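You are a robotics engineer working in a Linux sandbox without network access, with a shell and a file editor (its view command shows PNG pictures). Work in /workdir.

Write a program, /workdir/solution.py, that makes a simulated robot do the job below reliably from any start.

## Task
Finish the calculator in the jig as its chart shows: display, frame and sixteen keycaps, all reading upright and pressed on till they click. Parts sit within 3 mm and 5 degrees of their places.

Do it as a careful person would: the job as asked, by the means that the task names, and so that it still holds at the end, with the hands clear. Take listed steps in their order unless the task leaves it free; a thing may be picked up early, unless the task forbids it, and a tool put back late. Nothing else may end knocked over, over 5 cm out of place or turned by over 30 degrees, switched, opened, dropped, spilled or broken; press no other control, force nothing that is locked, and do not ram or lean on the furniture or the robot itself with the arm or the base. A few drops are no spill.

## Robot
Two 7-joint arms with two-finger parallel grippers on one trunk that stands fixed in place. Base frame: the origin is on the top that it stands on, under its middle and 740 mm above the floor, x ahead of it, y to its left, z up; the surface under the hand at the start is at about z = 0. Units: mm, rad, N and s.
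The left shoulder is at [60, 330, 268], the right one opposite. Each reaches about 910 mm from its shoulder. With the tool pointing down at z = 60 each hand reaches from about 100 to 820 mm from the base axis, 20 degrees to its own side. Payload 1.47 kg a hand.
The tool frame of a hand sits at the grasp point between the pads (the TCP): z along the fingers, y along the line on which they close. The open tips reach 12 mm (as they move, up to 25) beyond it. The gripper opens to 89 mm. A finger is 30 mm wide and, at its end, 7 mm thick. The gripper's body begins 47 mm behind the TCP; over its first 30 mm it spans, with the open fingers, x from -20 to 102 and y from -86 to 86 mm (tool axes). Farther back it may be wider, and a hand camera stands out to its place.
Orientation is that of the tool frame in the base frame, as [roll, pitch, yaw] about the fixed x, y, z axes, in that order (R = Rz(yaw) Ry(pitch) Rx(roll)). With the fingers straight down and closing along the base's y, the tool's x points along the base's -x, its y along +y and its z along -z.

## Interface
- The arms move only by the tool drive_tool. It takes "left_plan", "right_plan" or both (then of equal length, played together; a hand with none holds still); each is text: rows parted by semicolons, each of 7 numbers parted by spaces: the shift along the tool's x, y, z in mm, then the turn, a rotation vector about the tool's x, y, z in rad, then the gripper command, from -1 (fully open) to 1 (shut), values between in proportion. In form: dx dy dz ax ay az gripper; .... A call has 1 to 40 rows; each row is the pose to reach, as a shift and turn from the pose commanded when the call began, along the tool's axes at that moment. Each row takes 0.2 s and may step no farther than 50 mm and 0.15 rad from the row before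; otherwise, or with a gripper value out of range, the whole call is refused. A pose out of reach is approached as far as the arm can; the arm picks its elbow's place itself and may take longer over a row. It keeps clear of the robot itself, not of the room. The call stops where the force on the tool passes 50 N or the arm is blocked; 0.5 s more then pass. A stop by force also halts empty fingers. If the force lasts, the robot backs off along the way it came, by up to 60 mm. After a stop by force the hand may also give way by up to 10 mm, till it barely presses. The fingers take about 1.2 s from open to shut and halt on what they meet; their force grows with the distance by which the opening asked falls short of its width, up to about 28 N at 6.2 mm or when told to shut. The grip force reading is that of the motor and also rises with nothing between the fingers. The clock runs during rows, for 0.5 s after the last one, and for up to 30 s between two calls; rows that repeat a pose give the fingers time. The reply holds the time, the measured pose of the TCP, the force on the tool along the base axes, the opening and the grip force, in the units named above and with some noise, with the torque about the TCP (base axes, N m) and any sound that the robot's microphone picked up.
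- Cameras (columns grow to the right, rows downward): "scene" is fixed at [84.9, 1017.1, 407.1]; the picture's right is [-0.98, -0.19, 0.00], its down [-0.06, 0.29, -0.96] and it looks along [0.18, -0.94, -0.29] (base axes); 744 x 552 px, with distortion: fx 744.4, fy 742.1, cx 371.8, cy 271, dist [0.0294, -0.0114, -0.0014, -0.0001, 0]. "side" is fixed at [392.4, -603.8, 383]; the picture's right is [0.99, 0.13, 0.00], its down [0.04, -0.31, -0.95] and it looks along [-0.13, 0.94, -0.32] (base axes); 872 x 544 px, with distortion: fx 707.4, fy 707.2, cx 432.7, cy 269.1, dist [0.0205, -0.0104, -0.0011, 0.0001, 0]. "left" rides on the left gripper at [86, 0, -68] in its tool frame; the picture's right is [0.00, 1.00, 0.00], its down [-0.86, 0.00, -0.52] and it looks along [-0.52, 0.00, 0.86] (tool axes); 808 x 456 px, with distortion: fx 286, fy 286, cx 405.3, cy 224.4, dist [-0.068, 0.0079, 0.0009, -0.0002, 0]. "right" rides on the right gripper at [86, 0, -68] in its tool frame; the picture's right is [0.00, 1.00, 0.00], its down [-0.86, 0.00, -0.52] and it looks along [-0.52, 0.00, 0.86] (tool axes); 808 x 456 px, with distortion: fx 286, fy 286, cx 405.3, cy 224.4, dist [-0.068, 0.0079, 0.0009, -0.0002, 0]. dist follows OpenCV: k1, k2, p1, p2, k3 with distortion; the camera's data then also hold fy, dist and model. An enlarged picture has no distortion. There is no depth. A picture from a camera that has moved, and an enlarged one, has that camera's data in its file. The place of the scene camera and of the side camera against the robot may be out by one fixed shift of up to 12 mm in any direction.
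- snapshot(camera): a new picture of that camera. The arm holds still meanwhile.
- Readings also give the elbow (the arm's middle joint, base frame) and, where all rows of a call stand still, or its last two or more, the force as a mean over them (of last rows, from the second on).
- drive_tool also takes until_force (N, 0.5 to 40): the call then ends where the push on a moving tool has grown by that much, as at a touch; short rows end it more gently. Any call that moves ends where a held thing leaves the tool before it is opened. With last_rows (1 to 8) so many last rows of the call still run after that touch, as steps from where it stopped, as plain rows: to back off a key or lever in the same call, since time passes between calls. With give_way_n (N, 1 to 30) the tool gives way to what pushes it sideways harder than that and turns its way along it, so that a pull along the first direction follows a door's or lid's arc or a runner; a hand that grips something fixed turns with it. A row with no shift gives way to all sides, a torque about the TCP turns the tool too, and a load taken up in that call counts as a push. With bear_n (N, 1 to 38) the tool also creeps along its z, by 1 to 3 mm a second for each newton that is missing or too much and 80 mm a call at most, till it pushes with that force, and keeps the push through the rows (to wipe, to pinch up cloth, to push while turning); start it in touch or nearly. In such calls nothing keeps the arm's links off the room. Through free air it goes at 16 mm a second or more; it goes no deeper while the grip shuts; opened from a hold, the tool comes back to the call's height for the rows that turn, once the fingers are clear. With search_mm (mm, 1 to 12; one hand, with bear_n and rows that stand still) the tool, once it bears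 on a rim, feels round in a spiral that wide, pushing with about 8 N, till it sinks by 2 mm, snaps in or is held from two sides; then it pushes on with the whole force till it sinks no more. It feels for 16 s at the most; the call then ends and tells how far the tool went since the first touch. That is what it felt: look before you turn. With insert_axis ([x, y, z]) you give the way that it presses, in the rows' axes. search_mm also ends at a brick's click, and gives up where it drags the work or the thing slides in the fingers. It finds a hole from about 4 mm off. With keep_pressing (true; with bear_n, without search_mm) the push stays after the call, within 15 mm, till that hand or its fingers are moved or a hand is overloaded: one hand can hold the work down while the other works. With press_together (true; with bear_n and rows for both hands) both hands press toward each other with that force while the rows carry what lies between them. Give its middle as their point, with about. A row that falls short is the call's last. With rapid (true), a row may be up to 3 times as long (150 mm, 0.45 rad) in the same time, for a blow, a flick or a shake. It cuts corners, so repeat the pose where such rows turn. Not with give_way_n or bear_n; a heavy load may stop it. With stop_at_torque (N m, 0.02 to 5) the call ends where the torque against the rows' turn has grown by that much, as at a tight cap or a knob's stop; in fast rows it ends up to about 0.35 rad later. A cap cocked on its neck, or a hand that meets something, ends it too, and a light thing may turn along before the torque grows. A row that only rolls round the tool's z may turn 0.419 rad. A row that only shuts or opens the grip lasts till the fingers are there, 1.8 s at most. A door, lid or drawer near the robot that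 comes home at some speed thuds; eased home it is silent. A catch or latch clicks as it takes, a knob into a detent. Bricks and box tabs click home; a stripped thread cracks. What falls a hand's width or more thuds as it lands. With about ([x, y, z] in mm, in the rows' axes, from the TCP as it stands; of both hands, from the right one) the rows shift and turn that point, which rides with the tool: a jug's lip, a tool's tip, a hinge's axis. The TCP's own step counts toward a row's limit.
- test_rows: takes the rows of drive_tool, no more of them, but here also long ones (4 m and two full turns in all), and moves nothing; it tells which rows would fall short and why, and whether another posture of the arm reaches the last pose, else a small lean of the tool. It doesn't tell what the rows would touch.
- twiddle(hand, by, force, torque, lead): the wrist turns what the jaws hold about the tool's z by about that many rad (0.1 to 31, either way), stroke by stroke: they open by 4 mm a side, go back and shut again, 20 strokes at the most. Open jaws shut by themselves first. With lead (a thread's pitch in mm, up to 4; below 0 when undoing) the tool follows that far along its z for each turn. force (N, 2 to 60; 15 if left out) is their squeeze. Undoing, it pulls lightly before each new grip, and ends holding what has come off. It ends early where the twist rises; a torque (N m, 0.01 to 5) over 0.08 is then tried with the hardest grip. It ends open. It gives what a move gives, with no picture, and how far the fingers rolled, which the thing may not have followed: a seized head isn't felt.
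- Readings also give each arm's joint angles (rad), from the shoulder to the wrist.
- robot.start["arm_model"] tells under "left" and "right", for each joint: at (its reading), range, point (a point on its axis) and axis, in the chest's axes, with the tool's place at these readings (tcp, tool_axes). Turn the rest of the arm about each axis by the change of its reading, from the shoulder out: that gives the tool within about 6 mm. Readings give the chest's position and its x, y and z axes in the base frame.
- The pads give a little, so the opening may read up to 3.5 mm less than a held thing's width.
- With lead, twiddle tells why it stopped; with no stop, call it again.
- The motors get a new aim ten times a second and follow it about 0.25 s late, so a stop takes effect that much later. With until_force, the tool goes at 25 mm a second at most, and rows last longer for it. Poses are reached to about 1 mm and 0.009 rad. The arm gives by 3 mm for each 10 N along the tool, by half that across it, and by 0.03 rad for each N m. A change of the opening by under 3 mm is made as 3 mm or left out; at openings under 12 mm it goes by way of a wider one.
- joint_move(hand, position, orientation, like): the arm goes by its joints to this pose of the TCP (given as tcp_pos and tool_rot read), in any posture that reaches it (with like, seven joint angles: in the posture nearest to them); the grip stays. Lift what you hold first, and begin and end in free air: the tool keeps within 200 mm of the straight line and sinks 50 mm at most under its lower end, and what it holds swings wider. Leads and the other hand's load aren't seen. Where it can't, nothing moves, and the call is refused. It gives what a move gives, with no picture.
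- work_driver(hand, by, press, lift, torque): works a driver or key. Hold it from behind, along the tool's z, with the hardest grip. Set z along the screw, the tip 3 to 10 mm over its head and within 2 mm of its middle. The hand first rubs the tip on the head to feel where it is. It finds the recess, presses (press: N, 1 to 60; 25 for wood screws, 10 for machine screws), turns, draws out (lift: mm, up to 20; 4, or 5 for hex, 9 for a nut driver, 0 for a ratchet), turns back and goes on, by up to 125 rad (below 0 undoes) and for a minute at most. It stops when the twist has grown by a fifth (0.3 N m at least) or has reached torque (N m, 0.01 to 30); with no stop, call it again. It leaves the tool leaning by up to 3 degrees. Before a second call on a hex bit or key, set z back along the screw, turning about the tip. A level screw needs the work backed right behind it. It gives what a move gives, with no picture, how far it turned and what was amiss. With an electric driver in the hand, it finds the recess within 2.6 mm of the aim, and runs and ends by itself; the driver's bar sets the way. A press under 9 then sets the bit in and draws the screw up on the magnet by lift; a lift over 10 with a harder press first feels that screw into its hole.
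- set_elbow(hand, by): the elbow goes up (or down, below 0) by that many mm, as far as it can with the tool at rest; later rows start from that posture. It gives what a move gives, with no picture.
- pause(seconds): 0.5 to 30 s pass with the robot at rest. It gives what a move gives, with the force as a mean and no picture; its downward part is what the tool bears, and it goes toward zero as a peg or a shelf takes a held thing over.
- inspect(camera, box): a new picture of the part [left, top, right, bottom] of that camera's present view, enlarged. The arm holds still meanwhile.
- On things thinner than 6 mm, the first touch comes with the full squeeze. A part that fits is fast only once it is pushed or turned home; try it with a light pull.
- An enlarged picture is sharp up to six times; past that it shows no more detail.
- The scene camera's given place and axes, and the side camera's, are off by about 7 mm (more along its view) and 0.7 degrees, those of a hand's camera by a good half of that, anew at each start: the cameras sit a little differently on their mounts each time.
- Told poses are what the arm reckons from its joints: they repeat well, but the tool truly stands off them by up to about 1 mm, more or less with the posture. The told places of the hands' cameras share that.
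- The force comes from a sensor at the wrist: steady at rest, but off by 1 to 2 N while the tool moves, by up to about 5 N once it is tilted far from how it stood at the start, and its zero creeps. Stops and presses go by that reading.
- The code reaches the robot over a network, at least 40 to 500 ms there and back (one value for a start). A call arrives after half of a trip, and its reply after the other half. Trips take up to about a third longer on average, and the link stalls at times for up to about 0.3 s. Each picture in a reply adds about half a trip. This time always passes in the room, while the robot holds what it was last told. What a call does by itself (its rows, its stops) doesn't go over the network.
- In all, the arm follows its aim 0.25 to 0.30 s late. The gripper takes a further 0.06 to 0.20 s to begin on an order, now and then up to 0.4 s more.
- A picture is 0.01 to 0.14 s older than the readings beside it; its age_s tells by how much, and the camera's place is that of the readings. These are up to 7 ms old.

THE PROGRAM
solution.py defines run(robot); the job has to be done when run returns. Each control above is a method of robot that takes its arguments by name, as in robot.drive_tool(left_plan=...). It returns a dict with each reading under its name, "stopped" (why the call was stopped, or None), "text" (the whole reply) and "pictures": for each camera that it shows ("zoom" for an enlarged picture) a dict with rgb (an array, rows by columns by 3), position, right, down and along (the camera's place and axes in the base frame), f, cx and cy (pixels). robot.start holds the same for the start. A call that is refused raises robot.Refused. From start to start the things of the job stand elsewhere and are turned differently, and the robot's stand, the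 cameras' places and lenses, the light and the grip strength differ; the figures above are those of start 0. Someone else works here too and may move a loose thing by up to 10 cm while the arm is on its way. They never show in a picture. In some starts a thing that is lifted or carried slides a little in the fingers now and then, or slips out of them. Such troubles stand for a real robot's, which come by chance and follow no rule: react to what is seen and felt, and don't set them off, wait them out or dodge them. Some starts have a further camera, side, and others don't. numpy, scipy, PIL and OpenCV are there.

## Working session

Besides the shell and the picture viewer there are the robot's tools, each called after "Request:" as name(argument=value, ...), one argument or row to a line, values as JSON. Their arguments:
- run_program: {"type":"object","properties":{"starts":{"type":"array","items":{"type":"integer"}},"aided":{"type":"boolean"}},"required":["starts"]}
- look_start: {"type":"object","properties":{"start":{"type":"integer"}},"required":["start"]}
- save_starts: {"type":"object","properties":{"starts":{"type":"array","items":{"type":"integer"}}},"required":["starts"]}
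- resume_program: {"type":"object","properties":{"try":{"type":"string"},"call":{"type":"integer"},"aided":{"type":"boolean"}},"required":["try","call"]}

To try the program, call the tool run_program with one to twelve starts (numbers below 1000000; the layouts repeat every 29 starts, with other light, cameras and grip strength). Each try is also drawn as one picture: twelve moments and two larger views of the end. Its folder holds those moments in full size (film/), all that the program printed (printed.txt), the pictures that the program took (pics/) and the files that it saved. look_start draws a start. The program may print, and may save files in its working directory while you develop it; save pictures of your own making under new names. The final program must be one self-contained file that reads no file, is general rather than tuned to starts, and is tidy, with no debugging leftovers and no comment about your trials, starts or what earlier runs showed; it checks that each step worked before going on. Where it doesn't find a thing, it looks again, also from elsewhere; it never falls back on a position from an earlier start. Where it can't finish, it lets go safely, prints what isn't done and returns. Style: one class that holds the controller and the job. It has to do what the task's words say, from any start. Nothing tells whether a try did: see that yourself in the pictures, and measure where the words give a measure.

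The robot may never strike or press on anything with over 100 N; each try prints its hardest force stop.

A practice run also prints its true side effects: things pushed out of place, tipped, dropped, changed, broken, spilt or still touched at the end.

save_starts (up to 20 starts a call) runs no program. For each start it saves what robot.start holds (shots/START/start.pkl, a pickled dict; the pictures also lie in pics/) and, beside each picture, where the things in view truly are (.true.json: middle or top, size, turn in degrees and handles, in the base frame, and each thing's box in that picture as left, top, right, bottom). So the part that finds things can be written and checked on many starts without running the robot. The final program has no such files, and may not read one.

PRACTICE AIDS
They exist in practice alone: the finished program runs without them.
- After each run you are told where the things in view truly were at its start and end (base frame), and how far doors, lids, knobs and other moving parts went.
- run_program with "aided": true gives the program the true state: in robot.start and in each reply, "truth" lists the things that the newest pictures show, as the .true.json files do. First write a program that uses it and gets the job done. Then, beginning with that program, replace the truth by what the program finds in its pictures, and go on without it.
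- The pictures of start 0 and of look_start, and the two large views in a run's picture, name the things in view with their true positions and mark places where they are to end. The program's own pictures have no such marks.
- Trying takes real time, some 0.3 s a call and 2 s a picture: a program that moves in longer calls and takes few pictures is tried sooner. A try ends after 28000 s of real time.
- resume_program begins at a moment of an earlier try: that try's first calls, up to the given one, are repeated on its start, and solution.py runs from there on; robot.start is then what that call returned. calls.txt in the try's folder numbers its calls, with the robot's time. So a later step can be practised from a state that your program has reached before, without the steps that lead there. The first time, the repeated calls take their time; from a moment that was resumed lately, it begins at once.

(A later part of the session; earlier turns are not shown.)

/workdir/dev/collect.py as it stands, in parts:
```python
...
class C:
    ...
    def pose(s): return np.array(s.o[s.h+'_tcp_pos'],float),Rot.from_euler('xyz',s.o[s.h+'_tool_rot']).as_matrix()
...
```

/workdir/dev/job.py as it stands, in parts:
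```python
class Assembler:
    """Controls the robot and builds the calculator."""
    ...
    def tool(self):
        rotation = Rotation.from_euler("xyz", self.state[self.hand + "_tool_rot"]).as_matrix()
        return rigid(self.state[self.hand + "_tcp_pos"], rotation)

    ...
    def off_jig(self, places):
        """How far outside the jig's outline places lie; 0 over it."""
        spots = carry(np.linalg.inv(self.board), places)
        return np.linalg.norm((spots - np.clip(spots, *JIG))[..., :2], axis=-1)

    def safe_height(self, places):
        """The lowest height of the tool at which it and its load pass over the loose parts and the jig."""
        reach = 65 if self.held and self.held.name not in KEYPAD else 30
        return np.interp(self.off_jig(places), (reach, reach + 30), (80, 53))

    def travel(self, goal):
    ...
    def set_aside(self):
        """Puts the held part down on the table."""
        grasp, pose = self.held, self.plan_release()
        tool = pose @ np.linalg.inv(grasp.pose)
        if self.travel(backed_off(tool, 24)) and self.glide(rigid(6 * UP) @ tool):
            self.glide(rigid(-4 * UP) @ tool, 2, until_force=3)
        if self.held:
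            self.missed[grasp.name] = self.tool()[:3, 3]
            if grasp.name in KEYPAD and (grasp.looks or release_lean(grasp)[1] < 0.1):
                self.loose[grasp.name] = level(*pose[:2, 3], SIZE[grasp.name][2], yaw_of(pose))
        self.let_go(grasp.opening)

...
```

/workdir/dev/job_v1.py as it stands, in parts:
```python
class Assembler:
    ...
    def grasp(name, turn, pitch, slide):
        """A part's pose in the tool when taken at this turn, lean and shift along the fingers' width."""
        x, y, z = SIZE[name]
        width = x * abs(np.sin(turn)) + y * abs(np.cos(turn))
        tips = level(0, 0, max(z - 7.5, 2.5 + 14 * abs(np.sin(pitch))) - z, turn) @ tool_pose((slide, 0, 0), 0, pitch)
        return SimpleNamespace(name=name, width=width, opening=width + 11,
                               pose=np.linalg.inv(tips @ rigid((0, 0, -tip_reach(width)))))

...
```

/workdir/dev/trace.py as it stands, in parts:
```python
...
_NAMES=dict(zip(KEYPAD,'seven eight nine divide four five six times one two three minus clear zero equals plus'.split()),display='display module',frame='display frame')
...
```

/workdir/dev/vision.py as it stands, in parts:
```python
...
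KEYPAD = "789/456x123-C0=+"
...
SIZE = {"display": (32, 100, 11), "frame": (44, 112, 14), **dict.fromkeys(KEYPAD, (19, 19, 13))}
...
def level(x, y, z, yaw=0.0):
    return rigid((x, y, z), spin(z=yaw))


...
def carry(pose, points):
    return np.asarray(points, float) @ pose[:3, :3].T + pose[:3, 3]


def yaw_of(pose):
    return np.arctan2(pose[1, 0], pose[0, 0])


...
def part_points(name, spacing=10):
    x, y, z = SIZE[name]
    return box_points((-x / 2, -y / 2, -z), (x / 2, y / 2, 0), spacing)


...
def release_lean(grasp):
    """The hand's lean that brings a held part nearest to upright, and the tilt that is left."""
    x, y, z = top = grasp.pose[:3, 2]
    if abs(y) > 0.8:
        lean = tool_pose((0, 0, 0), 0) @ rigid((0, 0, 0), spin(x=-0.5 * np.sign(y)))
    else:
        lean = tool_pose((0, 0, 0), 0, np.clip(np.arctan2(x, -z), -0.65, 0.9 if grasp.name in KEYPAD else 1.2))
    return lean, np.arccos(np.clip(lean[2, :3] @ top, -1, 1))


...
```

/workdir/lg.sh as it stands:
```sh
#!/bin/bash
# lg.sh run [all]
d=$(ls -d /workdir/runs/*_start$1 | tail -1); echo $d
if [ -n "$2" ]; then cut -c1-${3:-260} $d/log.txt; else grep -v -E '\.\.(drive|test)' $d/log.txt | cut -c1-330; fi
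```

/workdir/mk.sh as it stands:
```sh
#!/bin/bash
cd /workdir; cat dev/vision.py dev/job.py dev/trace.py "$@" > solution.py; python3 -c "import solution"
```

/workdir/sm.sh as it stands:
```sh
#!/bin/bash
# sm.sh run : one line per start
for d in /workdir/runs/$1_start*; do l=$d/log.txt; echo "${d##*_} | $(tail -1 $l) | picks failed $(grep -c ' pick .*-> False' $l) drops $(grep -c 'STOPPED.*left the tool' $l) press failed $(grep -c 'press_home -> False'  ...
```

Request:
run_program(
  starts=[116,121,122,124,125,126,127,128],
  aided=true,
)

```text
start 116: the program ran to its end; ended at 602 s after 191 calls; force stops 0; side effects: none; picture: runs/031_start116/film.png
truly, at the start (base frame, mm): display module middle [477.0, 355.0, 6.0], turned 62.0 degrees; display frame middle [477.0, -14.0, 7.0], turned -87.0 degrees; seven keycap middle [138.0, 227.0, 7.0], turned 8.0 degrees; eight keycap middle [138.0, 79.0, 7.0], turned 131.0 degrees; nine keycap middle [205.0, 371.0, 7.0], turned -93.0 degrees; divide keycap middle [189.0, 203.0, 7.0], turned -43.0 degrees; four keycap middle [136.0, 267.0, 7.0], turned -174.0 degrees; five keycap middle [403.0, 302.0, 7.0], turned -178.0 degrees; six keycap middle [290.0, 355.0, 7.0], turned 154.0 degrees; times keycap middle [505.0, 181.0, 7.0], turned 163.0 degrees; one keycap middle [243.0, 16.0, 7.0], turned -77.0 degrees; two keycap middle [313.0, 285.0, 7.0], turned -30.0 degrees; three keycap middle [187.0, 287.0, 7.0], turned -32.0 degrees; minus keycap middle [337.0, 39.0, 7.0], turned 155.0 degrees; clear keycap middle [301.0, -43.0, 7.0], turned 42.0 degrees; zero keycap middle [334.0, 325.0, 7.0], turned -80.0 degrees
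truly, at the end (base frame, mm): display module middle [440.0, 406.0, 50.0], turned 77.0 degrees; display frame middle [477.0, -14.0, 7.0], turned -87.0 degrees; seven keycap middle [138.0, 227.0, 7.0], turned 8.0 degrees; eight keycap middle [138.0, 79.0, 7.0], turned 131.0 degrees; nine keycap middle [205.0, 371.0, 7.0], turned -93.0 degrees; divide keycap middle [189.0, 203.0, 7.0], turned -43.0 degrees; four keycap middle [136.0, 267.0, 7.0], turned -174.0 degrees; five keycap middle [403.0, 302.0, 7.0], turned -178.0 degrees; six keycap middle [290.0, 355.0, 7.0], turned 154.0 degrees; times keycap middle [516.0, 171.0, 7.0], turned 116.0 degrees; one keycap middle [243.0, 16.0, 7.0], turned -77.0 degrees; two keycap middle [313.0, 285.0, 7.0], turned -30.0 degrees; three keycap middle [187.0, 287.0, 7.0], turned -32.0 degrees; minus keycap middle [337.0, 39.0, 7.0], turned 155.0 degrees; clear keycap middle [301.0, -43.0, 7.0], turned 42.0 degrees; zero keycap middle [334.0, 325.0, 7.0], turned -80.0 degrees

start 121: the program ran to its end; ended at 492 s after 185 calls; force stops 0; side effects: none; picture: runs/031_start121/film.png
truly, at the start (base frame, mm): display module middle [482.0, 536.0, 6.0], turned -90.0 degrees; display frame middle [478.0, 182.0, 7.0], turned -88.0 degrees; seven keycap middle [185.0, 469.0, 7.0], turned 59.0 degrees; eight keycap middle [76.0, 237.0, 7.0], turned 129.0 degrees; nine keycap middle [357.0, 237.0, 7.0], turned 149.0 degrees; divide keycap middle [123.0, 402.0, 7.0], turned 56.0 degrees; four keycap middle [303.0, 229.0, 7.0], turned 63.0 degrees; five keycap middle [322.0, 467.0, 7.0], turned 60.0 degrees; six keycap middle [166.0, 528.0, 7.0], turned 111.0 degrees; times keycap middle [491.0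, 308.0, 7.0], turned 124.0 degrees; one keycap middle [364.0, 279.0, 7.0], turned 100.0 degrees; two keycap middle [264.0, 594.0, 7.0], turned 46.0 degrees; three keycap middle [180.0, 573.0, 7.0], turned 77.0 degrees; minus keycap middle [399.0, 481.0, 7.0], turned 101.0 degrees; clear keycap middle [368.0, 156.0, 7.0], turned -58.0 degrees; zero keycap middle [405.0, 207.0, 7.0], turned 25.0 degrees
truly, at the end (base frame, mm): display module middle [408.0, 370.0, 27.0], turned -90.0 degrees; display frame middle [408.0, 370.0, 28.0], turned -90.0 degrees; seven keycap middle [185.0, 469.0, 7.0], turned 59.0 degrees; eight keycap middle [76.0, 237.0, 7.0], turned 129.0 degrees; nine keycap middle [357.0, 237.0, 7.0], turned 149.0 degrees; divide keycap middle [123.0, 402.0, 7.0], turned 56.0 degrees; four keycap middle [303.0, 229.0, 7.0], turned 63.0 degrees; five keycap middle [322.0, 467.0, 7.0], turned 60.0 degrees; six keycap middle [166.0, 528.0, 7.0], turned 111.0 degrees; times keycap middle [511.0, 303.0, 7.0], turned 152.0 degrees; one keycap middle [364.0, 279.0, 7.0], turned 100.0 degrees; two keycap middle [264.0, 594.0, 7.0], turned 46.0 degrees; three keycap middle [180.0, 573.0, 7.0], turned 77.0 degrees; minus keycap middle [368.0, 480.0, 7.0], turned 102.0 degrees; clear keycap middle [368.0, 156.0, 7.0], turned -58.0 degrees; zero keycap middle [405.0, 207.0, 7.0], turned 26.0 degrees

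start 122: the program ran to its end; ended at 552 s after 204 calls; force stops 0; side effects: none; picture: runs/031_start122/film.png
truly, at the start (base frame, mm): display module middle [457.0, 528.0, 6.0], turned -36.0 degrees; display frame middle [480.0, 128.0, 7.0], turned -87.0 degrees; seven keycap middle [115.0, 419.0, 7.0], turned 10.0 degrees; eight keycap middle [142.0, 152.0, 7.0], turned 19.0 degrees; nine keycap middle [260.0, 116.0, 7.0], turned 169.0 degrees; divide keycap middle [72.0, 74.0, 7.0], turned -101.0 degrees; four keycap middle [415.0, 142.0, 7.0], turned 46.0 degrees; five keycap middle [440.0, 450.0, 7.0], turned -28.0 degrees; six keycap middle [305.0, 471.0, 7.0], turned -118.0 degrees; times keycap middle [230.0, 29.0, 7.0], turned -151.0 degrees; one keycap middle [291.0, 396.0, 7.0], turned -69.0 degrees; two keycap middle [174.0, 230.0, 7.0], turned 92.0 degrees; three keycap middle [356.0, 464.0, 7.0], turned -110.0 degrees; minus keycap middle [185.0, 282.0, 7.0], turned -94.0 degrees; clear keycap middle [114.0, 200.0, 7.0], turned 139.0 degrees; zero keycap middle [375.0, 401.0, 7.0], turned 138.0 degrees
truly, at the end (base frame, mm): display module middle [408.0, 270.0, 27.0], turned -90.0 degrees; display frame middle [408.0, 270.0, 28.0], turned 90.0 degrees; seven keycap middle [115.0, 419.0, 7.0], turned 10.0 degrees; eight keycap middle [142.0, 152.0, 7.0], turned 19.0 degrees; nine keycap middle [260.0, 116.0, 7.0], turned 169.0 degrees; divide keycap middle [72.0, 74.0, 7.0], turned -101.0 degrees; four keycap middle [416.0, 141.0, 7.0], turned 46.0 degrees; five keycap middle [440.0, 450.0, 7.0], turned -28.0 degrees; six keycap middle [305.0, 471.0, 7.0], turned -118.0 degrees; times keycap middle [230.0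, 29.0, 7.0], turned -151.0 degrees; one keycap middle [291.0, 396.0, 7.0], turned -69.0 degrees; two keycap middle [174.0, 230.0, 7.0], turned 92.0 degrees; three keycap middle [356.0, 464.0, 7.0], turned -110.0 degrees; minus keycap middle [185.0, 282.0, 7.0], turned -94.0 degrees; clear keycap middle [114.0, 200.0, 7.0], turned 139.0 degrees; zero keycap middle [375.0, 401.0, 7.0], turned 138.0 degrees

start 124: the program ran to its end; ended at 714 s after 214 calls; force stops 2, the hardest at 56 N; side effects: none; picture: runs/031_start124/film.png
truly, at the start (base frame, mm): display module middle [335.0, 378.0, 6.0], turned 162.0 degrees; display frame middle [359.0, -123.0, 7.0], turned -1.0 degrees; seven keycap middle [300.0, 302.0, 7.0], turned 70.0 degrees; eight keycap middle [292.0, -38.0, 7.0], turned -103.0 degrees; nine keycap middle [358.0, -11.0, 7.0], turned -174.0 degrees; divide keycap middle [266.0, -85.0, 7.0], turned -179.0 degrees; four keycap middle [397.0, 1.0, 7.0], turned 61.0 degrees; five keycap middle [419.0, 349.0, 7.0], turned 91.0 degrees; six keycap middle [224.0, -72.0, 7.0], turned 167.0 degrees; times keycap middle [374.0, -56.0, 7.0], turned 167.0 degrees; one keycap middle [107.0, 114.0, 7.0], turned -27.0 degrees; two keycap middle [80.0, 209.0, 7.0], turned -135.0 degrees; three keycap middle [390.0, 278.0, 7.0], turned -113.0 degrees; minus keycap middle [317.0, 238.0, 7.0], turned 1.0 degrees; clear keycap middle [217.0, 299.0, 7.0], turned 154.0 degrees; zero keycap middle [82.0, 73.0, 7.0], turned 42.0 degrees
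truly, at the end (base frame, mm): display module middle [333.0, 422.0, 50.0], turned 106.0 degrees; display frame middle [359.0, -123.0, 7.0], turned -1.0 degrees; seven keycap middle [300.0, 302.0, 7.0], turned 70.0 degrees; eight keycap middle [292.0, -38.0, 7.0], turned -103.0 degrees; nine keycap middle [358.0, -11.0, 7.0], turned -174.0 degrees; divide keycap middle [266.0, -85.0, 7.0], turned -179.0 degrees; four keycap middle [397.0, 1.0, 7.0], turned 61.0 degrees; five keycap middle [419.0, 349.0, 7.0], turned 91.0 degrees; six keycap middle [224.0, -72.0, 7.0], turned 167.0 degrees; times keycap middle [374.0, -56.0, 7.0], turned 167.0 degrees; one keycap middle [107.0, 114.0, 7.0], turned -27.0 degrees; two keycap middle [80.0, 209.0, 7.0], turned -135.0 degrees; three keycap middle [390.0, 278.0, 7.0], turned -113.0 degrees; minus keycap middle [313.0, 254.0, 7.0], turned -9.0 degrees; clear keycap middle [217.0, 299.0, 7.0], turned 154.0 degrees; zero keycap middle [82.0, 73.0, 7.0], turned 42.0 degrees

start 125: the program ran to its end; ended at 610 s after 221 calls; force stops 0; side effects: none; picture: runs/031_start125/film.png
truly, at the start (base frame, mm): display module middle [402.0, 628.0, 6.0], turned -97.0 degrees; display frame middle [493.0, 300.0, 7.0], turned -98.0 degrees; seven keycap middle [273.0, 648.0, 7.0], turned 61.0 degrees; eight keycap middle [202.0, 503.0, 7.0], turned 158.0 degrees; nine keycap middle [249.0, 283.0, 7.0], turned -107.0 degrees; divide keycap middle [248.0, 350.0, 7.0], turned -46.0 degrees; four keycap middle [379.0, 347.0, 7.0], turned -70.0 degrees; five keycap middle [224.0, 674.0, 7.0], turned -151.0 degrees; six keycap middle [500.0, 561.0, 7.0], turned 160.0 degrees; times keycap middle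 [144.0, 439.0, 7.0], turned 9.0 degrees; one keycap middle [433.0, 350.0, 7.0], turned -102.0 degrees; two keycap middle [139.0, 491.0, 7.0], turned -154.0 degrees; three keycap middle [138.0, 608.0, 7.0], turned -102.0 degrees; minus keycap middle [271.0, 593.0, 7.0], turned -106.0 degrees; clear keycap middle [182.0, 657.0, 7.0], turned -45.0 degrees; zero keycap middle [147.0, 700.0, 7.0], turned 52.0 degrees
truly, at the end (base frame, mm): display module middle [408.0, 470.0, 27.0], turned -90.0 degrees; display frame middle [408.0, 470.0, 28.0], turned -90.0 degrees; seven keycap middle [273.0, 648.0, 7.0], turned 61.0 degrees; eight keycap middle [202.0, 503.0, 7.0], turned 158.0 degrees; nine keycap middle [249.0, 283.0, 7.0], turned -107.0 degrees; divide keycap middle [248.0, 350.0, 7.0], turned -46.0 degrees; four keycap middle [377.0, 325.0, 7.0], turned -96.0 degrees; five keycap middle [224.0, 674.0, 7.0], turned -151.0 degrees; six keycap middle [500.0, 561.0, 7.0], turned 160.0 degrees; times keycap middle [144.0, 439.0, 7.0], turned 9.0 degrees; one keycap middle [435.0, 340.0, 7.0], turned -93.0 degrees; two keycap middle [139.0, 491.0, 7.0], turned -154.0 degrees; three keycap middle [138.0, 608.0, 7.0], turned -102.0 degrees; minus keycap middle [271.0, 593.0, 7.0], turned -106.0 degrees; clear keycap middle [182.0, 657.0, 7.0], turned -45.0 degrees; zero keycap middle [147.0, 700.0, 7.0], turned 52.0 degrees

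start 126: the program ran to its end; ended at 528 s after 216 calls; force stops 0; side effects: none; picture: runs/031_start126/film.png
truly, at the start (base frame, mm): display module middle [492.0, 228.0, 6.0], turned -105.0 degrees; display frame middle [456.0, 7.0, 7.0], turned -100.0 degrees; seven keycap middle [369.0, 381.0, 7.0], turned -10.0 degrees; eight keycap middle [338.0, 64.0, 7.0], turned -163.0 degrees; nine keycap middle [202.0, 140.0, 7.0], turned 175.0 degrees; divide keycap middle [322.0, -47.0, 7.0], turned 104.0 degrees; four keycap middle [365.0, -52.0, 7.0], turned 86.0 degrees; five keycap middle [188.0, 361.0, 7.0], turned 144.0 degrees; six keycap middle [65.0, 172.0, 7.0], turned 93.0 degrees; times keycap middle [547.0, -77.0, 7.0], turned 15.0 degrees; one keycap middle [279.0, -80.0, 7.0], turned 46.0 degrees; two keycap middle [240.0, 13.0, 7.0], turned 153.0 degrees; three keycap middle [150.0, 103.0, 7.0], turned 109.0 degrees; minus keycap middle [323.0, 306.0, 7.0], turned 123.0 degrees; clear keycap middle [245.0, -28.0, 7.0], turned -160.0 degrees; zero keycap middle [195.0, 294.0, 7.0], turned -4.0 degrees
truly, at the end (base frame, mm): display module middle [408.0, 170.0, 27.0], turned -90.0 degrees; display frame middle [408.0, 170.0, 28.0], turned 90.0 degrees; seven keycap middle [369.0, 381.0, 7.0], turned -10.0 degrees; eight keycap middle [338.0, 64.0, 7.0], turned -163.0 degrees; nine keycap middle [202.0, 140.0, 7.0], turned 175.0 degrees; divide keycap middle [322.0, -47.0, 7.0], turned 104.0 degrees; four keycap middle [365.0, -52.0, 7.0], turned 86.0 degrees; five keycap middle [188.0, 361.0, 7.0], turned 144.0 degrees; six keycap middle [65.0, 172.0, 7.0], turned 93.0 degrees; times keycap middle [547.0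, -77.0, 7.0], turned 15.0 degrees; one keycap middle [279.0, -80.0, 7.0], turned 46.0 degrees; two keycap middle [240.0, 13.0, 7.0], turned 153.0 degrees; three keycap middle [150.0, 103.0, 7.0], turned 109.0 degrees; minus keycap middle [323.0, 306.0, 7.0], turned 123.0 degrees; clear keycap middle [245.0, -28.0, 7.0], turned -160.0 degrees; zero keycap middle [195.0, 294.0, 7.0], turned -4.0 degrees

start 127: the program ran to its end; ended at 601 s after 223 calls; force stops 0; side effects: none; picture: runs/031_start127/film.png
truly, at the start (base frame, mm): display module middle [417.0, 298.0, 6.0], turned 172.0 degrees; display frame middle [452.0, -49.0, 7.0], turned -101.0 degrees; seven keycap middle [269.0, 388.0, 7.0], turned -19.0 degrees; eight keycap middle [458.0, 40.0, 7.0], turned 5.0 degrees; nine keycap middle [159.0, 252.0, 7.0], turned -79.0 degrees; divide keycap middle [285.0, 30.0, 7.0], turned -86.0 degrees; four keycap middle [110.0, 215.0, 7.0], turned 46.0 degrees; five keycap middle [267.0, 309.0, 7.0], turned -152.0 degrees; six keycap middle [492.0, 102.0, 7.0], turned -130.0 degrees; times keycap middle [100.0, 54.0, 7.0], turned -59.0 degrees; one keycap middle [333.0, -19.0, 7.0], turned -11.0 degrees; two keycap middle [371.0, 369.0, 7.0], turned 149.0 degrees; three keycap middle [137.0, 129.0, 7.0], turned 159.0 degrees; minus keycap middle [198.0, 385.0, 7.0], turned 20.0 degrees; clear keycap middle [202.0, 181.0, 7.0], turned 9.0 degrees; zero keycap middle [197.0, 320.0, 7.0], turned -50.0 degrees
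truly, at the end (base frame, mm): display module middle [408.0, 170.0, 27.0], turned -90.0 degrees; display frame middle [408.0, 170.0, 28.0], turned 90.0 degrees; seven keycap middle [269.0, 388.0, 7.0], turned -19.0 degrees; eight keycap middle [458.0, 40.0, 7.0], turned 5.0 degrees; nine keycap middle [159.0, 252.0, 7.0], turned -79.0 degrees; divide keycap middle [285.0, 30.0, 7.0], turned -86.0 degrees; four keycap middle [110.0, 215.0, 7.0], turned 46.0 degrees; five keycap middle [267.0, 309.0, 7.0], turned -152.0 degrees; six keycap middle [492.0, 102.0, 7.0], turned -130.0 degrees; times keycap middle [100.0, 54.0, 7.0], turned -59.0 degrees; one keycap middle [325.0, -21.0, 7.0], turned 6.0 degrees; two keycap middle [371.0, 369.0, 7.0], turned 149.0 degrees; three keycap middle [137.0, 129.0, 7.0], turned 159.0 degrees; minus keycap middle [198.0, 385.0, 7.0], turned 20.0 degrees; clear keycap middle [202.0, 181.0, 7.0], turned 9.0 degrees; zero keycap middle [197.0, 320.0, 7.0], turned -50.0 degrees

start 128: the program ran to its end; ended at 788 s after 272 calls; force stops 0; side effects: none; picture: runs/031_start128/film.png
truly, at the start (base frame, mm): display module middle [402.0, 323.0, 6.0], turned 84.0 degrees; display frame middle [404.0, -77.0, 7.0], turned -14.0 degrees; seven keycap middle [315.0, -8.0, 7.0], turned 178.0 degrees; eight keycap middle [372.0, 241.0, 7.0], turned 3.0 degrees; nine keycap middle [380.0, 0.0, 7.0], turned 50.0 degrees; divide keycap middle [143.0, -58.0, 7.0], turned 176.0 degrees; four keycap middle [180.0, -78.0, 7.0], turned 165.0 degrees; five keycap middle [324.0, 257.0, 7.0], turned -84.0 degrees; six keycap middle [57.0, 178.0, 7.0], turned 137.0 degrees; times keycap middle [258.0, -72.0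, 7.0], turned 77.0 degrees; one keycap middle [232.0, 249.0, 7.0], turned 21.0 degrees; two keycap middle [443.0, 131.0, 7.0], turned -168.0 degrees; three keycap middle [231.0, 323.0, 7.0], turned -144.0 degrees; minus keycap middle [168.0, 272.0, 7.0], turned -93.0 degrees; clear keycap middle [211.0, -24.0, 7.0], turned -138.0 degrees; zero keycap middle [443.0, 204.0, 7.0], turned 118.0 degrees
truly, at the end (base frame, mm): display module middle [358.0, 120.0, 27.0], turned -90.0 degrees; display frame middle [358.0, 120.0, 28.0], turned 90.0 degrees; seven keycap middle [315.0, -8.0, 7.0], turned 178.0 degrees; eight keycap middle [385.0, 268.0, 7.0], turned -64.0 degrees; nine keycap middle [379.0, 0.0, 7.0], turned 49.0 degrees; divide keycap middle [143.0, -58.0, 7.0], turned 176.0 degrees; four keycap middle [180.0, -78.0, 7.0], turned 165.0 degrees; five keycap middle [324.0, 259.0, 7.0], turned -82.0 degrees; six keycap middle [57.0, 178.0, 7.0], turned 137.0 degrees; times keycap middle [258.0, -72.0, 7.0], turned 77.0 degrees; one keycap middle [232.0, 249.0, 7.0], turned 21.0 degrees; two keycap middle [443.0, 131.0, 7.0], turned -168.0 degrees; three keycap middle [231.0, 323.0, 7.0], turned -144.0 degrees; minus keycap middle [168.0, 272.0, 7.0], turned -93.0 degrees; clear keycap middle [211.0, -24.0, 7.0], turned -138.0 degrees; zero keycap middle [448.0, 201.0, 7.0], turned 121.0 degrees
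```

```bash
cd /workdir; ./sm.sh 031; for s in 116 124; do ./lg.sh $s | grep -v -E "look_at_held|take_aim|comes_free|move_elbow 300" | cut -c1-200; done
```

```text
start116 | Not fitted: display frame 7 8 9 / 4 5 6 x 1 2 3 - C 0 = + | picks failed 1 drops 2 press failed 1 on_top 0 box 8 surveys 3 elbow 0 | 1 0
start121 | Not fitted: 7 8 9 / 4 5 6 x 1 2 3 - C 0 = + | picks failed 0 drops 4 press failed 2 on_top 0 box 5 surveys 1 elbow 0 | 0.75 2
start122 | Not fitted: 7 8 9 / 4 5 6 x 1 2 3 - C 0 = + | picks failed 0 drops 4 press failed 2 on_top 0 box 6 surveys 1 elbow 0 | 0.85 2
start124 | Not fitted: display frame 7 8 9 / 4 5 6 x 1 2 3 - C 0 = + | picks failed 0 drops 2 press failed 1 on_top 0 box 12 surveys 3 elbow 0 | 1 0
start125 | Not fitted: 7 8 9 / 4 5 6 x 1 2 3 - C 0 = + | picks failed 1 drops 5 press failed 2 on_top 0 box 7 surveys 1 elbow 0 | 0.64 2
start126 | Not fitted: 7 8 9 / 4 5 6 x 1 2 3 - C 0 = + | picks failed 0 drops 4 press failed 3 on_top 0 box 6 surveys 1 elbow 0 | 0.86 2
start127 | Not fitted: 7 8 9 / 4 5 6 x 1 2 3 - C 0 = + | picks failed 1 drops 4 press failed 2 on_top 0 box 7 surveys 1 elbow 0 | 0.87 2
start128 | Not fitted: 7 8 9 / 4 5 6 x 1 2 3 - C 0 = + | picks failed 0 drops 5 press failed 3 on_top 0 box 9 surveys 1 elbow 0 | 0.9 2
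/workdir/runs/031_start116
   38   30 calibrate -> None (array([308.46, 169.57]), np.float64(-0.0002), array([-0.58 ,  2.703, -6.958, -0.007, -0.002,  0.005]))
   45   36 find_chart -> None (array([231.4,  11.1]), np.float64(-0.016))
   77  154 survey -1 -> None 
   77  156 plan_direct display -> G(display w32.0 [-0.   -0.   17.05] r-0.00/-0.0) 
   99      grip True G(display w32.0 [-0.24 -0.04 16.79] r-0.01/0.1) 0.926 true [ 0.3  0.3 21.6] err [-0.5 -0.4  0.7] tilt 0
  102  166 pick G(display w32.0 [-0.24 -0.04 16.79] r-0.01/0.1) True -> True 
  108      STOPPED TEST DROP display [413. 199.  80.] left the tool
  108  169 press_home -> False 
           box display 0.81 [468.5 207.9   9.1]
  124  283 all_round display [413. 199.  80.] -> (array([468.5, 207.9,   9.1]), 'tilt 6') true [468.0, 208.0, 9.0] tilt 9
  124  321 plan_rescue display -> G(display w32.0 [26.57  0.   38.5 ] r0.48/0.0) 
  171  328 pick G(display w32.0 [26.57  0.   38.5 ] r0.48/0.0) False -> True 
  171  330 plan_release -> <[440.  404.6  13. ] h-2.78 p-0.00> 
  174      STOPPED TEST DROP display [449. 262.  99.] left the tool
  176  333 set_aside -> None 
           box display 0.8 [493.5 239.4   5.2]
  192  444 all_round display [449. 262.  99.] -> (array([493.5, 239.4,   5.2]), 'tilt 179') true [493.0, 240.0, 6.0] tilt 180
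  192  470 plan_rescue display -> G(display w32.1 [ 2.28  0.04 30.64] r0.35/0.1) 
  240  477 pick G(display w32.1 [ 2.28  0.04 30.64] r0.35/0.1) False -> True 
  240  479 plan_release -> <[438.7 399.2  52. ] h2.90 p0.00> 
  252      STOPPED <[445.6 428.1  58.7] h-1.82 p1.20> stopped in row 6 (left hand): the force on the tool changed by as much as was asked; the commanded pose now li
  256  487 set_aside -> None 
           box display 0.44 [540.6 418.8   3.6]
  271  592 all_round display [446. 428.  59.] -> None true [440.0, 406.0, 50.0] tilt 90
  330  717 survey 1 -> None 
  373  835 survey -1 -> None 
           box display 0.42 [535.6 417.4  14.5]
  396  934 all_round display [459. 380.   0.] -> None true [440.0, 406.0, 50.0] tilt 90
           box display 0.44 [292.8 427.5  19.4]
  435 1018 all_round display [319. 380.   0.] -> None true [440.0, 406.0, 50.0] tilt 90
           box display 0.69 [447.9 194.9   5.8]
  474 1069 all_round display [458. 240.   0.] -> (array([447.9, 194.9,   5.8]), 'tilt 78') true [440.0, 406.0, 50.0] tilt 90
  474 1097 plan_rescue display -> G(display w14.4 [30.01  5.47 39.91] r0.00/18.9) 
  514 1101 pick G(display w14.4 [30.01  5.47 39.91] r0.00/18.9) False -> False 
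           box display 0.68 [447.5 182.9   6.2]
  528 1148 all_round display [453. 195.   7.] -> (array([447.5, 182.9,   6.2]), 'tilt 100') true [440.0, 406.0, 50.0] tilt 90
  528 1158 plan_rescue display -> None 
  528 1158 plan_shove display -> None 
  528 1158 shove display -> False 
  528 1158 install display -> False 
           box display 0.68 [447.  182.8   4.8]
  571 1206 all_round display [442. 183.   5.] -> (array([447. , 182.8,   4.8]), 'tilt 99') true [440.0, 406.0, 50.0] tilt 90
  571 1216 plan_rescue display -> None 
  571 1216 plan_shove display -> None 
  571 1216 shove display -> False 
  571 1216 install display -> False 
Stopped: the display could not be fitted
   check 0 all 1 0
Not fitted: display frame 7 8 9 / 4 5 6 x 1 2 3 - C 0 = +
/workdir/runs/031_start124
   36   29 calibrate -> None (array([259.07, 120.14]), np.float64(0.0008), array([ 0.98 ,  0.1  ,  4.404, -0.006,  0.006,  0.007]))
   44   38 find_chart -> None (array([212.5,  36.8]), np.float64(-0.009))
   74  159 survey -1 -> None 
   74  160 plan_direct display -> G(display w32.0 [ 0.    0.   17.05] r0.00/0.0) 
   94      grip True G(display w32.0 [-0.5  -0.23 17.13] r0.01/-0.1) 0.952 true [-0.7 -0.2 22.1] err [ 0.1 -0.1  0.5] tilt 0
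   97  169 pick G(display w32.0 [-0.5  -0.23 17.13] r0.01/-0.1) True -> True 
  101      STOPPED TEST DROP display [354. 172.  80.] left the tool
  101  171 press_home -> False 
           box display 0.72 [337.  179.4  26.1]
  114  291 all_round display [354. 172.  80.] -> (array([337. , 179.4,  26.1]), 'tilt 178') true [336.0, 179.0, 27.0] tilt 180
  114  328 plan_rescue display -> G(display w32.2 [ 1.28  0.08 30.91] r0.20/0.2) 
  161  335 pick G(display w32.2 [ 1.28  0.08 30.91] r0.20/0.2) False -> True 
  161  337 plan_release -> <[350.5 360.5  51.3] h-0.10 p0.00> 
  163      STOPPED TEST DROP display [335. 189. 122.] left the tool
  166  339 set_aside -> None 
           box display 0.7 [329.6 196.1  23.8]
  178  445 all_round display [335. 189. 122.] -> (array([329.6, 196.1,  23.8]), 'tilt 159') true [329.0, 196.0, 23.0] tilt 160
  178  472 plan_rescue display -> G(display w32.0 [-5.59 -0.   41.99] r0.61/0.0) 
  219  477 pick G(display w32.0 [-5.59 -0.   41.99] r0.61/0.0) False -> True 
  219  478 plan_release -> <[351.3 350.   53.1] h-2.88 p0.00> 
  227      STOPPED <[330.2 446.9  95.7] h-1.27 p1.08> stopped in row 6 (left hand): the force on the tool passed its limit at 50 N (the readings are from after the 
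  231  485 move_elbow -40 -> None -1.86
  232      STOPPED <[310.8 473.4 124.7] h-1.33 p1.21> stopped in row 2 (left hand): the force on the tool passed its limit at 56 N (the readings are from after the 
  232  485 set_aside -> None 
           box display 0.58 [421.7 502.5   6.7]
  248  594 all_round display [330. 447.  96.] -> None true [333.0, 422.0, 50.0] tilt 90
  308  727 survey 1 -> None 
  348  844 survey -1 -> None 
           box display 0.43 [345.5 375.5  12.1]
  371  940 all_round display [269. 330.   0.] -> None true [333.0, 422.0, 50.0] tilt 90
           box display 0.53 [489.7 319.9   4.7]
  411 1020 all_round display [409. 330.   0.] -> None true [333.0, 422.0, 50.0] tilt 90
           box display 0.41 [225.8 367.1  19.3]
  449 1078 all_round display [129. 330.   0.] -> None true [333.0, 422.0, 50.0] tilt 90
           box display 0.51 [241.7 193.7  23.7]
  486 1133 all_round display [269. 190.   0.] -> None true [333.0, 422.0, 50.0] tilt 90
           box display 0.61 [398.8 145.6   5.3]
  526 1181 all_round display [409. 190.   0.] -> None true [333.0, 422.0, 50.0] tilt 90
           box display 0.58 [183.5 135.9   4.6]
  565 1220 all_round display [129. 190.   0.] -> None true [333.0, 422.0, 50.0] tilt 90
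           box display 0.55 [249.1  47.   23.6]
  602 1258 all_round display [269.  50.   0.] -> None true [333.0, 422.0, 50.0] tilt 90
           box display 0.65 [398.6  95.3   5.5]
  640 1296 all_round display [409.  50.   0.] -> (array([398.6,  95.3,   5.5]), 'tilt 100') true [333.0, 422.0, 50.0] tilt 90
  640 1306 plan_rescue display -> None 
  640 1306 plan_shove display -> None 
  640 1306 shove display -> False 
  640 1306 install display -> False 
           box display 0.65 [398.5  97.    5.6]
  682 1344 all_round display [393.  95.   5.] -> (array([398.5,  97. ,   5.6]), 'tilt 98') true [333.0, 422.0, 50.0] tilt 90
  682 1354 plan_rescue display -> None 
  682 1354 plan_shove display -> None 
  682 1354 shove display -> False 
  682 1354 install display -> False 
Stopped: the display could not be fitted
   check 0 all 1 0
Not fitted: display frame 7 8 9 / 4 5 6 x 1 2 3 - C 0 = +
```

```bash
cd /workdir; ./lg.sh 124 all 420 | awk '$1>=219 && $1<=236' ; echo; ./lg.sh 116 all 300 | awk '$1>=240 && $1<=258'
```

```text
  219      ..drive 3  <[315.9 171.3  79.6] h-1.74 p-0.30> F [-0.2, 0.2, -0.3] w 32.3 q [ 0.6 -0.3  0.1  2.8 -0.5  0.7 -0.6] elb 564.9 
  219  477 pick G(display w32.0 [-5.59 -0.   41.99] r0.61/0.0) False -> True 
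  219  478 plan_release -> <[351.3 350.   53.1] h-2.88 p0.00> 
  225      ..drive 23  <[326.4 445.8  95.1] h-1.31 p0.63> F [0.1, 0.0, -0.4] w 32.1 q [ 0.5 -0.5 -1.3  2.7  0.2  0.9 -2.1] elb 536.9 
  227      STOPPED <[330.2 446.9  95.7] h-1.27 p1.08> stopped in row 6 (left hand): the force on the tool passed its limit at 50 N (the readings are from after the 
  227      ..drive 6  <[330.2 446.9  95.7] h-1.27 p1.08> F [37.0, 10.0, -0.6] w 32.1 q [ 0.8 -0.7 -1.8  2.5  0.3  1.1 -2.3] elb 488.1 ['stops so far: 1, the hardest at 50 N', 'stopped in row 6 (left hand): the force on the tool passed its limit at 50 N (the readings are from after the stop); the commanded pose is now the measured one']
  228      ..drive 2  <[325.6 445.5  97.8] h-1.31 p1.12> F [0.1, -0.2, -0.4] w 43.3 q [ 0.9 -0.7 -1.9  2.5  0.2  1.2 -2.3] elb 478.1 ['stops so far: 1, the hardest at 50 N']
  230      ..drive 6  <[311.3 473.5 124.4] h-1.35 p1.20> F [11.7, -43.7, -12.0] w 43.3 q [ 0.9 -0.8 -1.9  2.3  0.2  1.4 -2.3] elb 469.0 ['stops so far: 1, the hardest at 50 N']
  231  485 move_elbow -40 -> None -1.86
  232      STOPPED <[310.8 473.4 124.7] h-1.33 p1.21> stopped in row 2 (left hand): the force on the tool passed its limit at 56 N (the readings are from after the 
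  232      ..drive 3  <[310.8 473.4 124.7] h-1.33 p1.21> F [0.5, -2.5, -1.8] w 43.3 q [ 0.8 -1.  -1.9  2.3  0.   1.4 -2.1] elb 423.0 ['stops so far: 2, the hardest at 56 N', 'stopped in row 2 (left hand): the force on the tool passed its limit at 56 N (the readings are from after the stop); the commanded pose is now the measured one']
  232  485 set_aside -> None 
  236      ..drive 18  <[330.6 446.3 149.4] h-2.00 p-0.01> F [-0.1, 0.2, -0.1] w 88.8 q [ 0.3 -0.7 -0.7  2.7 -0.5  1.  -2. ] elb 522.0 ['stops so far: 2, the hardest at 56 N']

  240      ..drive 3  <[486.6 225.5  52.2] h-2.01 p-0.34> F [0.6, -0.4, -0.2] w 31.9 q [-0.3  0.3  0.7  2.3 -0.8  0.7 -1. ] elb 537.9 
  240  477 pick G(display w32.1 [ 2.28  0.04 30.64] r0.35/0.1) False -> True 
  240  479 plan_release -> <[438.7 399.2  52. ] h2.90 p0.00> 
  246      ..drive 23  <[440.8 487.9  96.3] h-1.79 p0.42> F [-0.1, -0.2, -0.4] w 31.9 q [-0.8  0.2  0.2  2.2  0.3  1.1 -2.5] elb 541.9 
  249      ..drive 9  <[459.7 487.2  84. ] h-1.81 p1.20> F [-0.1, -0.1, 1.1] w 31.9 q [-0.9  0.9  0.3  1.5  0.5  1.8 -2.6] elb 418.1 
  250      ..drive 3  <[445.5 428.   67.4] h-1.79 p1.20> F [-0.3, -0.4, 1.0] w 31.9 q [-0.9  0.8  0.3  1.8  0.5  1.6 -2.6] elb 445.0 
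  252      STOPPED <[445.6 428.1  58.7] h-1.82 p1.20> stopped in row 6 (left hand): the force on the tool changed by as much as was asked; the commanded pose now li
  252      ..drive 6 {'until_force': 3} <[445.6 428.1  58.7] h-1.82 p1.20> F [-0.6, -0.2, 2.5] w 31.9 q [-0.9  0.8  0.3  1.8  0.5  1.6 -2.6] elb 439.9 ["stopped in row 6 (left hand): the force on the tool changed by as much as was asked; the commanded pose now lies on the row's line, as far along as
  253      ..drive 2  <[445.6 428.1  58.6] h-1.82 p1.20> F [-0.5, -0.4, 1.6] w 43.1 q [-0.9  0.8  0.3  1.8  0.5  1.6 -2.6] elb 439.9 
  256      ..drive 7  <[462.6 503.3  89.2] h-1.81 p1.19> F [-0.5, -0.1, 1.4] w 43.1 q [-0.9  0.9  0.3  1.4  0.4  1.8 -2.6] elb 413.0 
  256  487 set_aside -> None 
```

```bash
cd /workdir; ls runs/031_start124 runs/031_start124/film; grep -n -E "^ *(7[5-9]|8[0-9]|9[0-5])\b" runs/031_start124/calls.txt | cut -c1-120
```

```text
runs/031_start124:
calls.txt
film
film.png
log.txt
pics
printed.txt
solution.py

runs/031_start124/film:
00_0s.png
01_25s.png
02_50s.png
03_74s.png
04_101s.png
05_144s.png
06_209s.png
07_248s.png
08_342s.png
09_474s.png
10_591s.png
11_714s.png
75:75 167.0 s drive_tool
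76:76 167.1 s inspect
77:77 170.8 s drive_tool
78:78 170.8 s inspect
79:79 174.5 s drive_tool
80:80 174.6 s inspect
81:81 178.3 s drive_tool
82:82 178.6 s inspect
83:83 208.7 s test_rows
84:84 212.4 s drive_tool
85:85 213.2 s drive_tool
86:86 214.6 s drive_tool
87:87 216.8 s drive_tool
88:88 218.2 s drive_tool
89:89 219.4 s drive_tool
90:90 220.0 s test_rows
91:91 225.2 s drive_tool
92:92 227.0 s drive_tool
93:93 228.4 s drive_tool
94:94 230.3 s drive_tool
95:95 231.3 s set_elbow
```

View /workdir/runs/031_start124/film.png

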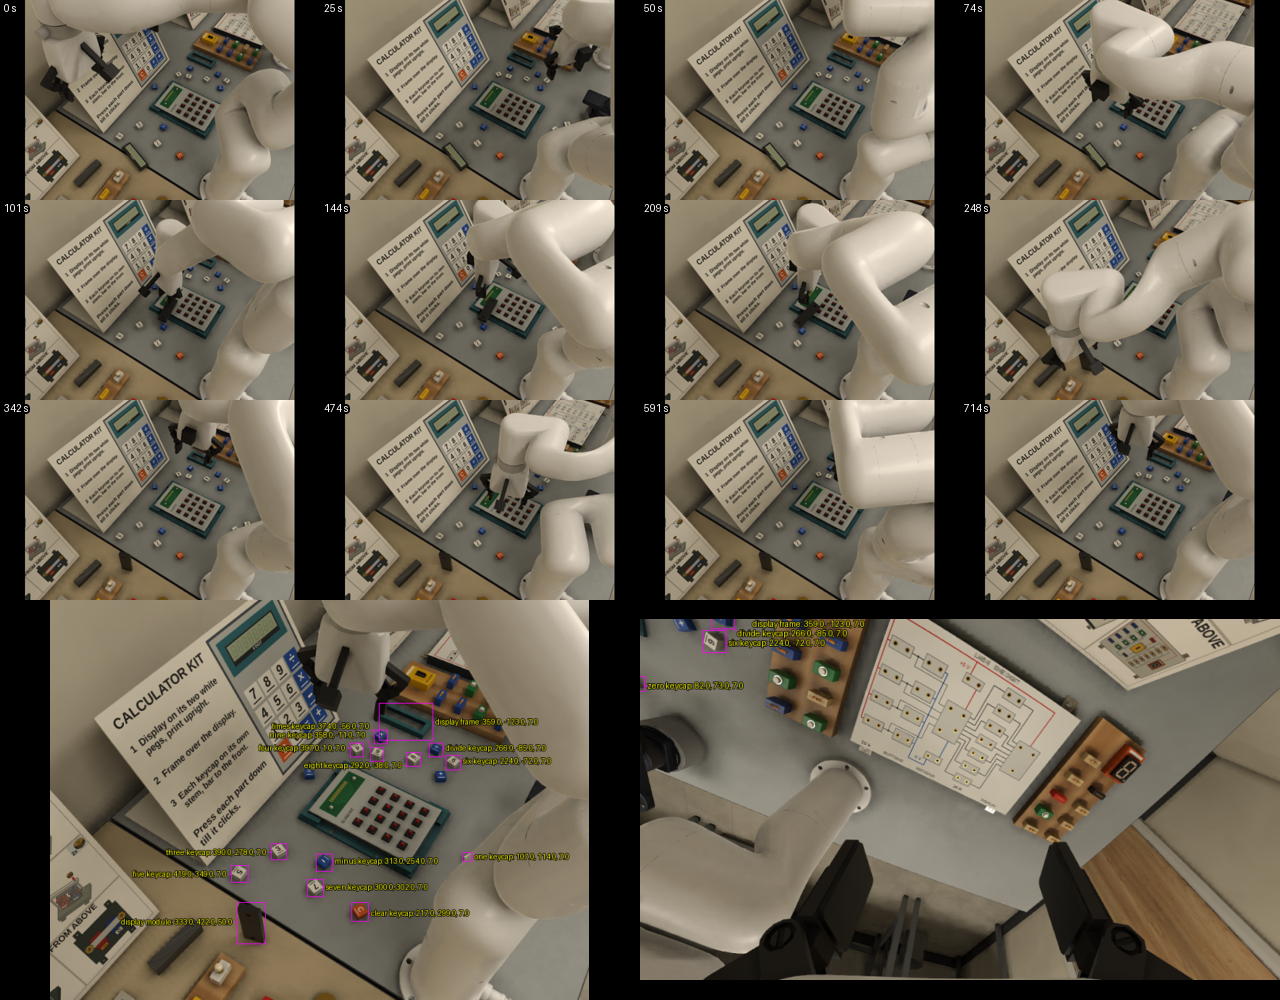

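```bash
cd /workdir; cp dev/job.py dev/job_v5.py; cp dev/vision.py dev/vision_v5.py; python3 - <<'E'
p='dev/vision.py'; s=open(p).read()
s=s.replace("-0.65, 0.9 if grasp.name in KEYPAD else 1.2))","-0.65, 0.9))")
open(p,'w').write(s)
p='dev/job.py'; s=open(p).read()
old="""        return np.interp(self.off_jig(places), (reach, reach + 30), (80, 53))
"""
new="""        hang = carry(self.held.pose, part_points(self.held.name))[:, 2].max() if self.held else 0
        tallest = max([13] + [pose[2, 3] + abs(pose[2, 1]) * SIZE[name][1] / 2 for name, pose in self.loose.items()])
        return max(hang, 31) + 9 + np.maximum(np.interp(self.off_jig(places), (reach, reach + 30), (40, 0)), tallest)
"""
assert old in s
s=s.replace(old,new)
s=s.replace("(reach, reach + 30), (40, 0))","(reach, reach + 30), (40, 13))")
old="""                self.loose[grasp.name] = level(*pose[:2, 3], SIZE[grasp.name][2], yaw_of(pose))
"""
new=old+"""            elif grasp.name not in KEYPAD and abs(pose[2, 1]) > 0.99:
                self.loose[grasp.name] = self.tool() @ grasp.pose
"""
assert old in s
s=s.replace(old,new)
open(p,'w').write(s)
E
awk 'length>120{print FILENAME": "FNR": "length}' dev/vision.py dev/job.py
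cat > dev/x_hint.py <<'E'

_s0=Assembler.survey
def _s1(s,side):
    _s0(s,side)
    for t in s.robot.snapshot(camera='scene').get('truth',[])+s.robot.snapshot(camera='left').get('truth',[]):
        for n in ('display','frame'):
            if t['name'].startswith(_NAMES[n]) and (t.get('tilt') or 0)>60:
                s.loose.pop(n,None); s.missed[n]=np.array(t['centre'],float)
    print('hint',s.missed)
    if not s.missed: s.missed['display']=_HINT[round(s.board[1,3],-1)]
Assembler.survey=_s1
_HINT={170:np.array([493.,240,6]),120:np.array([329.,196,6])}
_i0=Assembler.install
Assembler.install=lambda s,name: _i0(s,name) if name=='display' else name=='frame'
E
./mk.sh dev/x_hint.py; awk '$2>=170 && $2<=182' runs/031_start116/calls.txt | cut -c1-60
```

```text
71 170.9 s drive_tool
72 171.9 s test_rows
73 174.0 s drive_tool
74 175.1 s drive_tool
75 176.4 s drive_tool
76 179.7 s drive_tool
77 179.8 s inspect
```

Request:
resume_program(
  try="031_start116",
  call=75,
  aided=true,
)

```text
start 116: the program ran to its end; ended at 508 s after 132 calls; force stops 0; side effects: none; picture: runs/032_start116/film.png
truly, at the start (base frame, mm): display module middle [477.0, 355.0, 6.0], turned 62.0 degrees; display frame middle [477.0, -14.0, 7.0], turned -87.0 degrees; seven keycap middle [138.0, 227.0, 7.0], turned 8.0 degrees; eight keycap middle [138.0, 79.0, 7.0], turned 131.0 degrees; nine keycap middle [205.0, 371.0, 7.0], turned -93.0 degrees; divide keycap middle [189.0, 203.0, 7.0], turned -43.0 degrees; four keycap middle [136.0, 267.0, 7.0], turned -174.0 degrees; five keycap middle [403.0, 302.0, 7.0], turned -178.0 degrees; six keycap middle [290.0, 355.0, 7.0], turned 154.0 degrees; times keycap middle [505.0, 181.0, 7.0], turned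 163.0 degrees; one keycap middle [243.0, 16.0, 7.0], turned -77.0 degrees; two keycap middle [313.0, 285.0, 7.0], turned -30.0 degrees; three keycap middle [187.0, 287.0, 7.0], turned -32.0 degrees; minus keycap middle [337.0, 39.0, 7.0], turned 155.0 degrees; clear keycap middle [301.0, -43.0, 7.0], turned 42.0 degrees; zero keycap middle [334.0, 325.0, 7.0], turned -80.0 degrees
truly, at the end (base frame, mm): display module middle [408.0, 170.0, 27.0], turned -90.0 degrees; display frame middle [477.0, -14.0, 7.0], turned -87.0 degrees; seven keycap middle [138.0, 227.0, 7.0], turned 8.0 degrees; eight keycap middle [138.0, 79.0, 7.0], turned 131.0 degrees; nine keycap middle [205.0, 371.0, 7.0], turned -93.0 degrees; divide keycap middle [189.0, 203.0, 7.0], turned -43.0 degrees; four keycap middle [136.0, 267.0, 7.0], turned -174.0 degrees; five keycap middle [403.0, 302.0, 7.0], turned -178.0 degrees; six keycap middle [290.0, 355.0, 7.0], turned 154.0 degrees; times keycap middle [516.0, 171.0, 7.0], turned 116.0 degrees; one keycap middle [243.0, 16.0, 7.0], turned -77.0 degrees; two keycap middle [313.0, 285.0, 7.0], turned -30.0 degrees; three keycap middle [187.0, 287.0, 7.0], turned -32.0 degrees; minus keycap middle [337.0, 39.0, 7.0], turned 155.0 degrees; clear keycap middle [301.0, -43.0, 7.0], turned 42.0 degrees; zero keycap middle [334.0, 325.0, 7.0], turned -80.0 degrees
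```

Request:
resume_program(
  try="031_start124",
  call=75,
  aided=true,
)

```text
start 124: the program ran to its end; ended at 417 s after 112 calls; force stops 0; side effects: none; picture: runs/033_start124/film.png
truly, at the start (base frame, mm): display module middle [335.0, 378.0, 6.0], turned 162.0 degrees; display frame middle [359.0, -123.0, 7.0], turned -1.0 degrees; seven keycap middle [300.0, 302.0, 7.0], turned 70.0 degrees; eight keycap middle [292.0, -38.0, 7.0], turned -103.0 degrees; nine keycap middle [358.0, -11.0, 7.0], turned -174.0 degrees; divide keycap middle [266.0, -85.0, 7.0], turned -179.0 degrees; four keycap middle [397.0, 1.0, 7.0], turned 61.0 degrees; five keycap middle [419.0, 349.0, 7.0], turned 91.0 degrees; six keycap middle [224.0, -72.0, 7.0], turned 167.0 degrees; times keycap middle [374.0, -56.0, 7.0], turned 167.0 degrees; one keycap middle [107.0, 114.0, 7.0], turned -27.0 degrees; two keycap middle [80.0, 209.0, 7.0], turned -135.0 degrees; three keycap middle [390.0, 278.0, 7.0], turned -113.0 degrees; minus keycap middle [317.0, 238.0, 7.0], turned 1.0 degrees; clear keycap middle [217.0, 299.0, 7.0], turned 154.0 degrees; zero keycap middle [82.0, 73.0, 7.0], turned 42.0 degrees
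truly, at the end (base frame, mm): display module middle [358.0, 120.0, 27.0], turned -90.0 degrees; display frame middle [359.0, -123.0, 7.0], turned -1.0 degrees; seven keycap middle [300.0, 302.0, 7.0], turned 70.0 degrees; eight keycap middle [292.0, -38.0, 7.0], turned -103.0 degrees; nine keycap middle [358.0, -11.0, 7.0], turned -174.0 degrees; divide keycap middle [266.0, -85.0, 7.0], turned -179.0 degrees; four keycap middle [397.0, 1.0, 7.0], turned 61.0 degrees; five keycap middle [419.0, 349.0, 7.0], turned 91.0 degrees; six keycap middle [224.0, -72.0, 7.0], turned 167.0 degrees; times keycap middle [374.0, -56.0, 7.0], turned 167.0 degrees; one keycap middle [107.0, 114.0, 7.0], turned -27.0 degrees; two keycap middle [80.0, 209.0, 7.0], turned -135.0 degrees; three keycap middle [390.0, 278.0, 7.0], turned -113.0 degrees; minus keycap middle [313.0, 254.0, 7.0], turned -9.0 degrees; clear keycap middle [217.0, 299.0, 7.0], turned 154.0 degrees; zero keycap middle [82.0, 73.0, 7.0], turned 42.0 degrees
```

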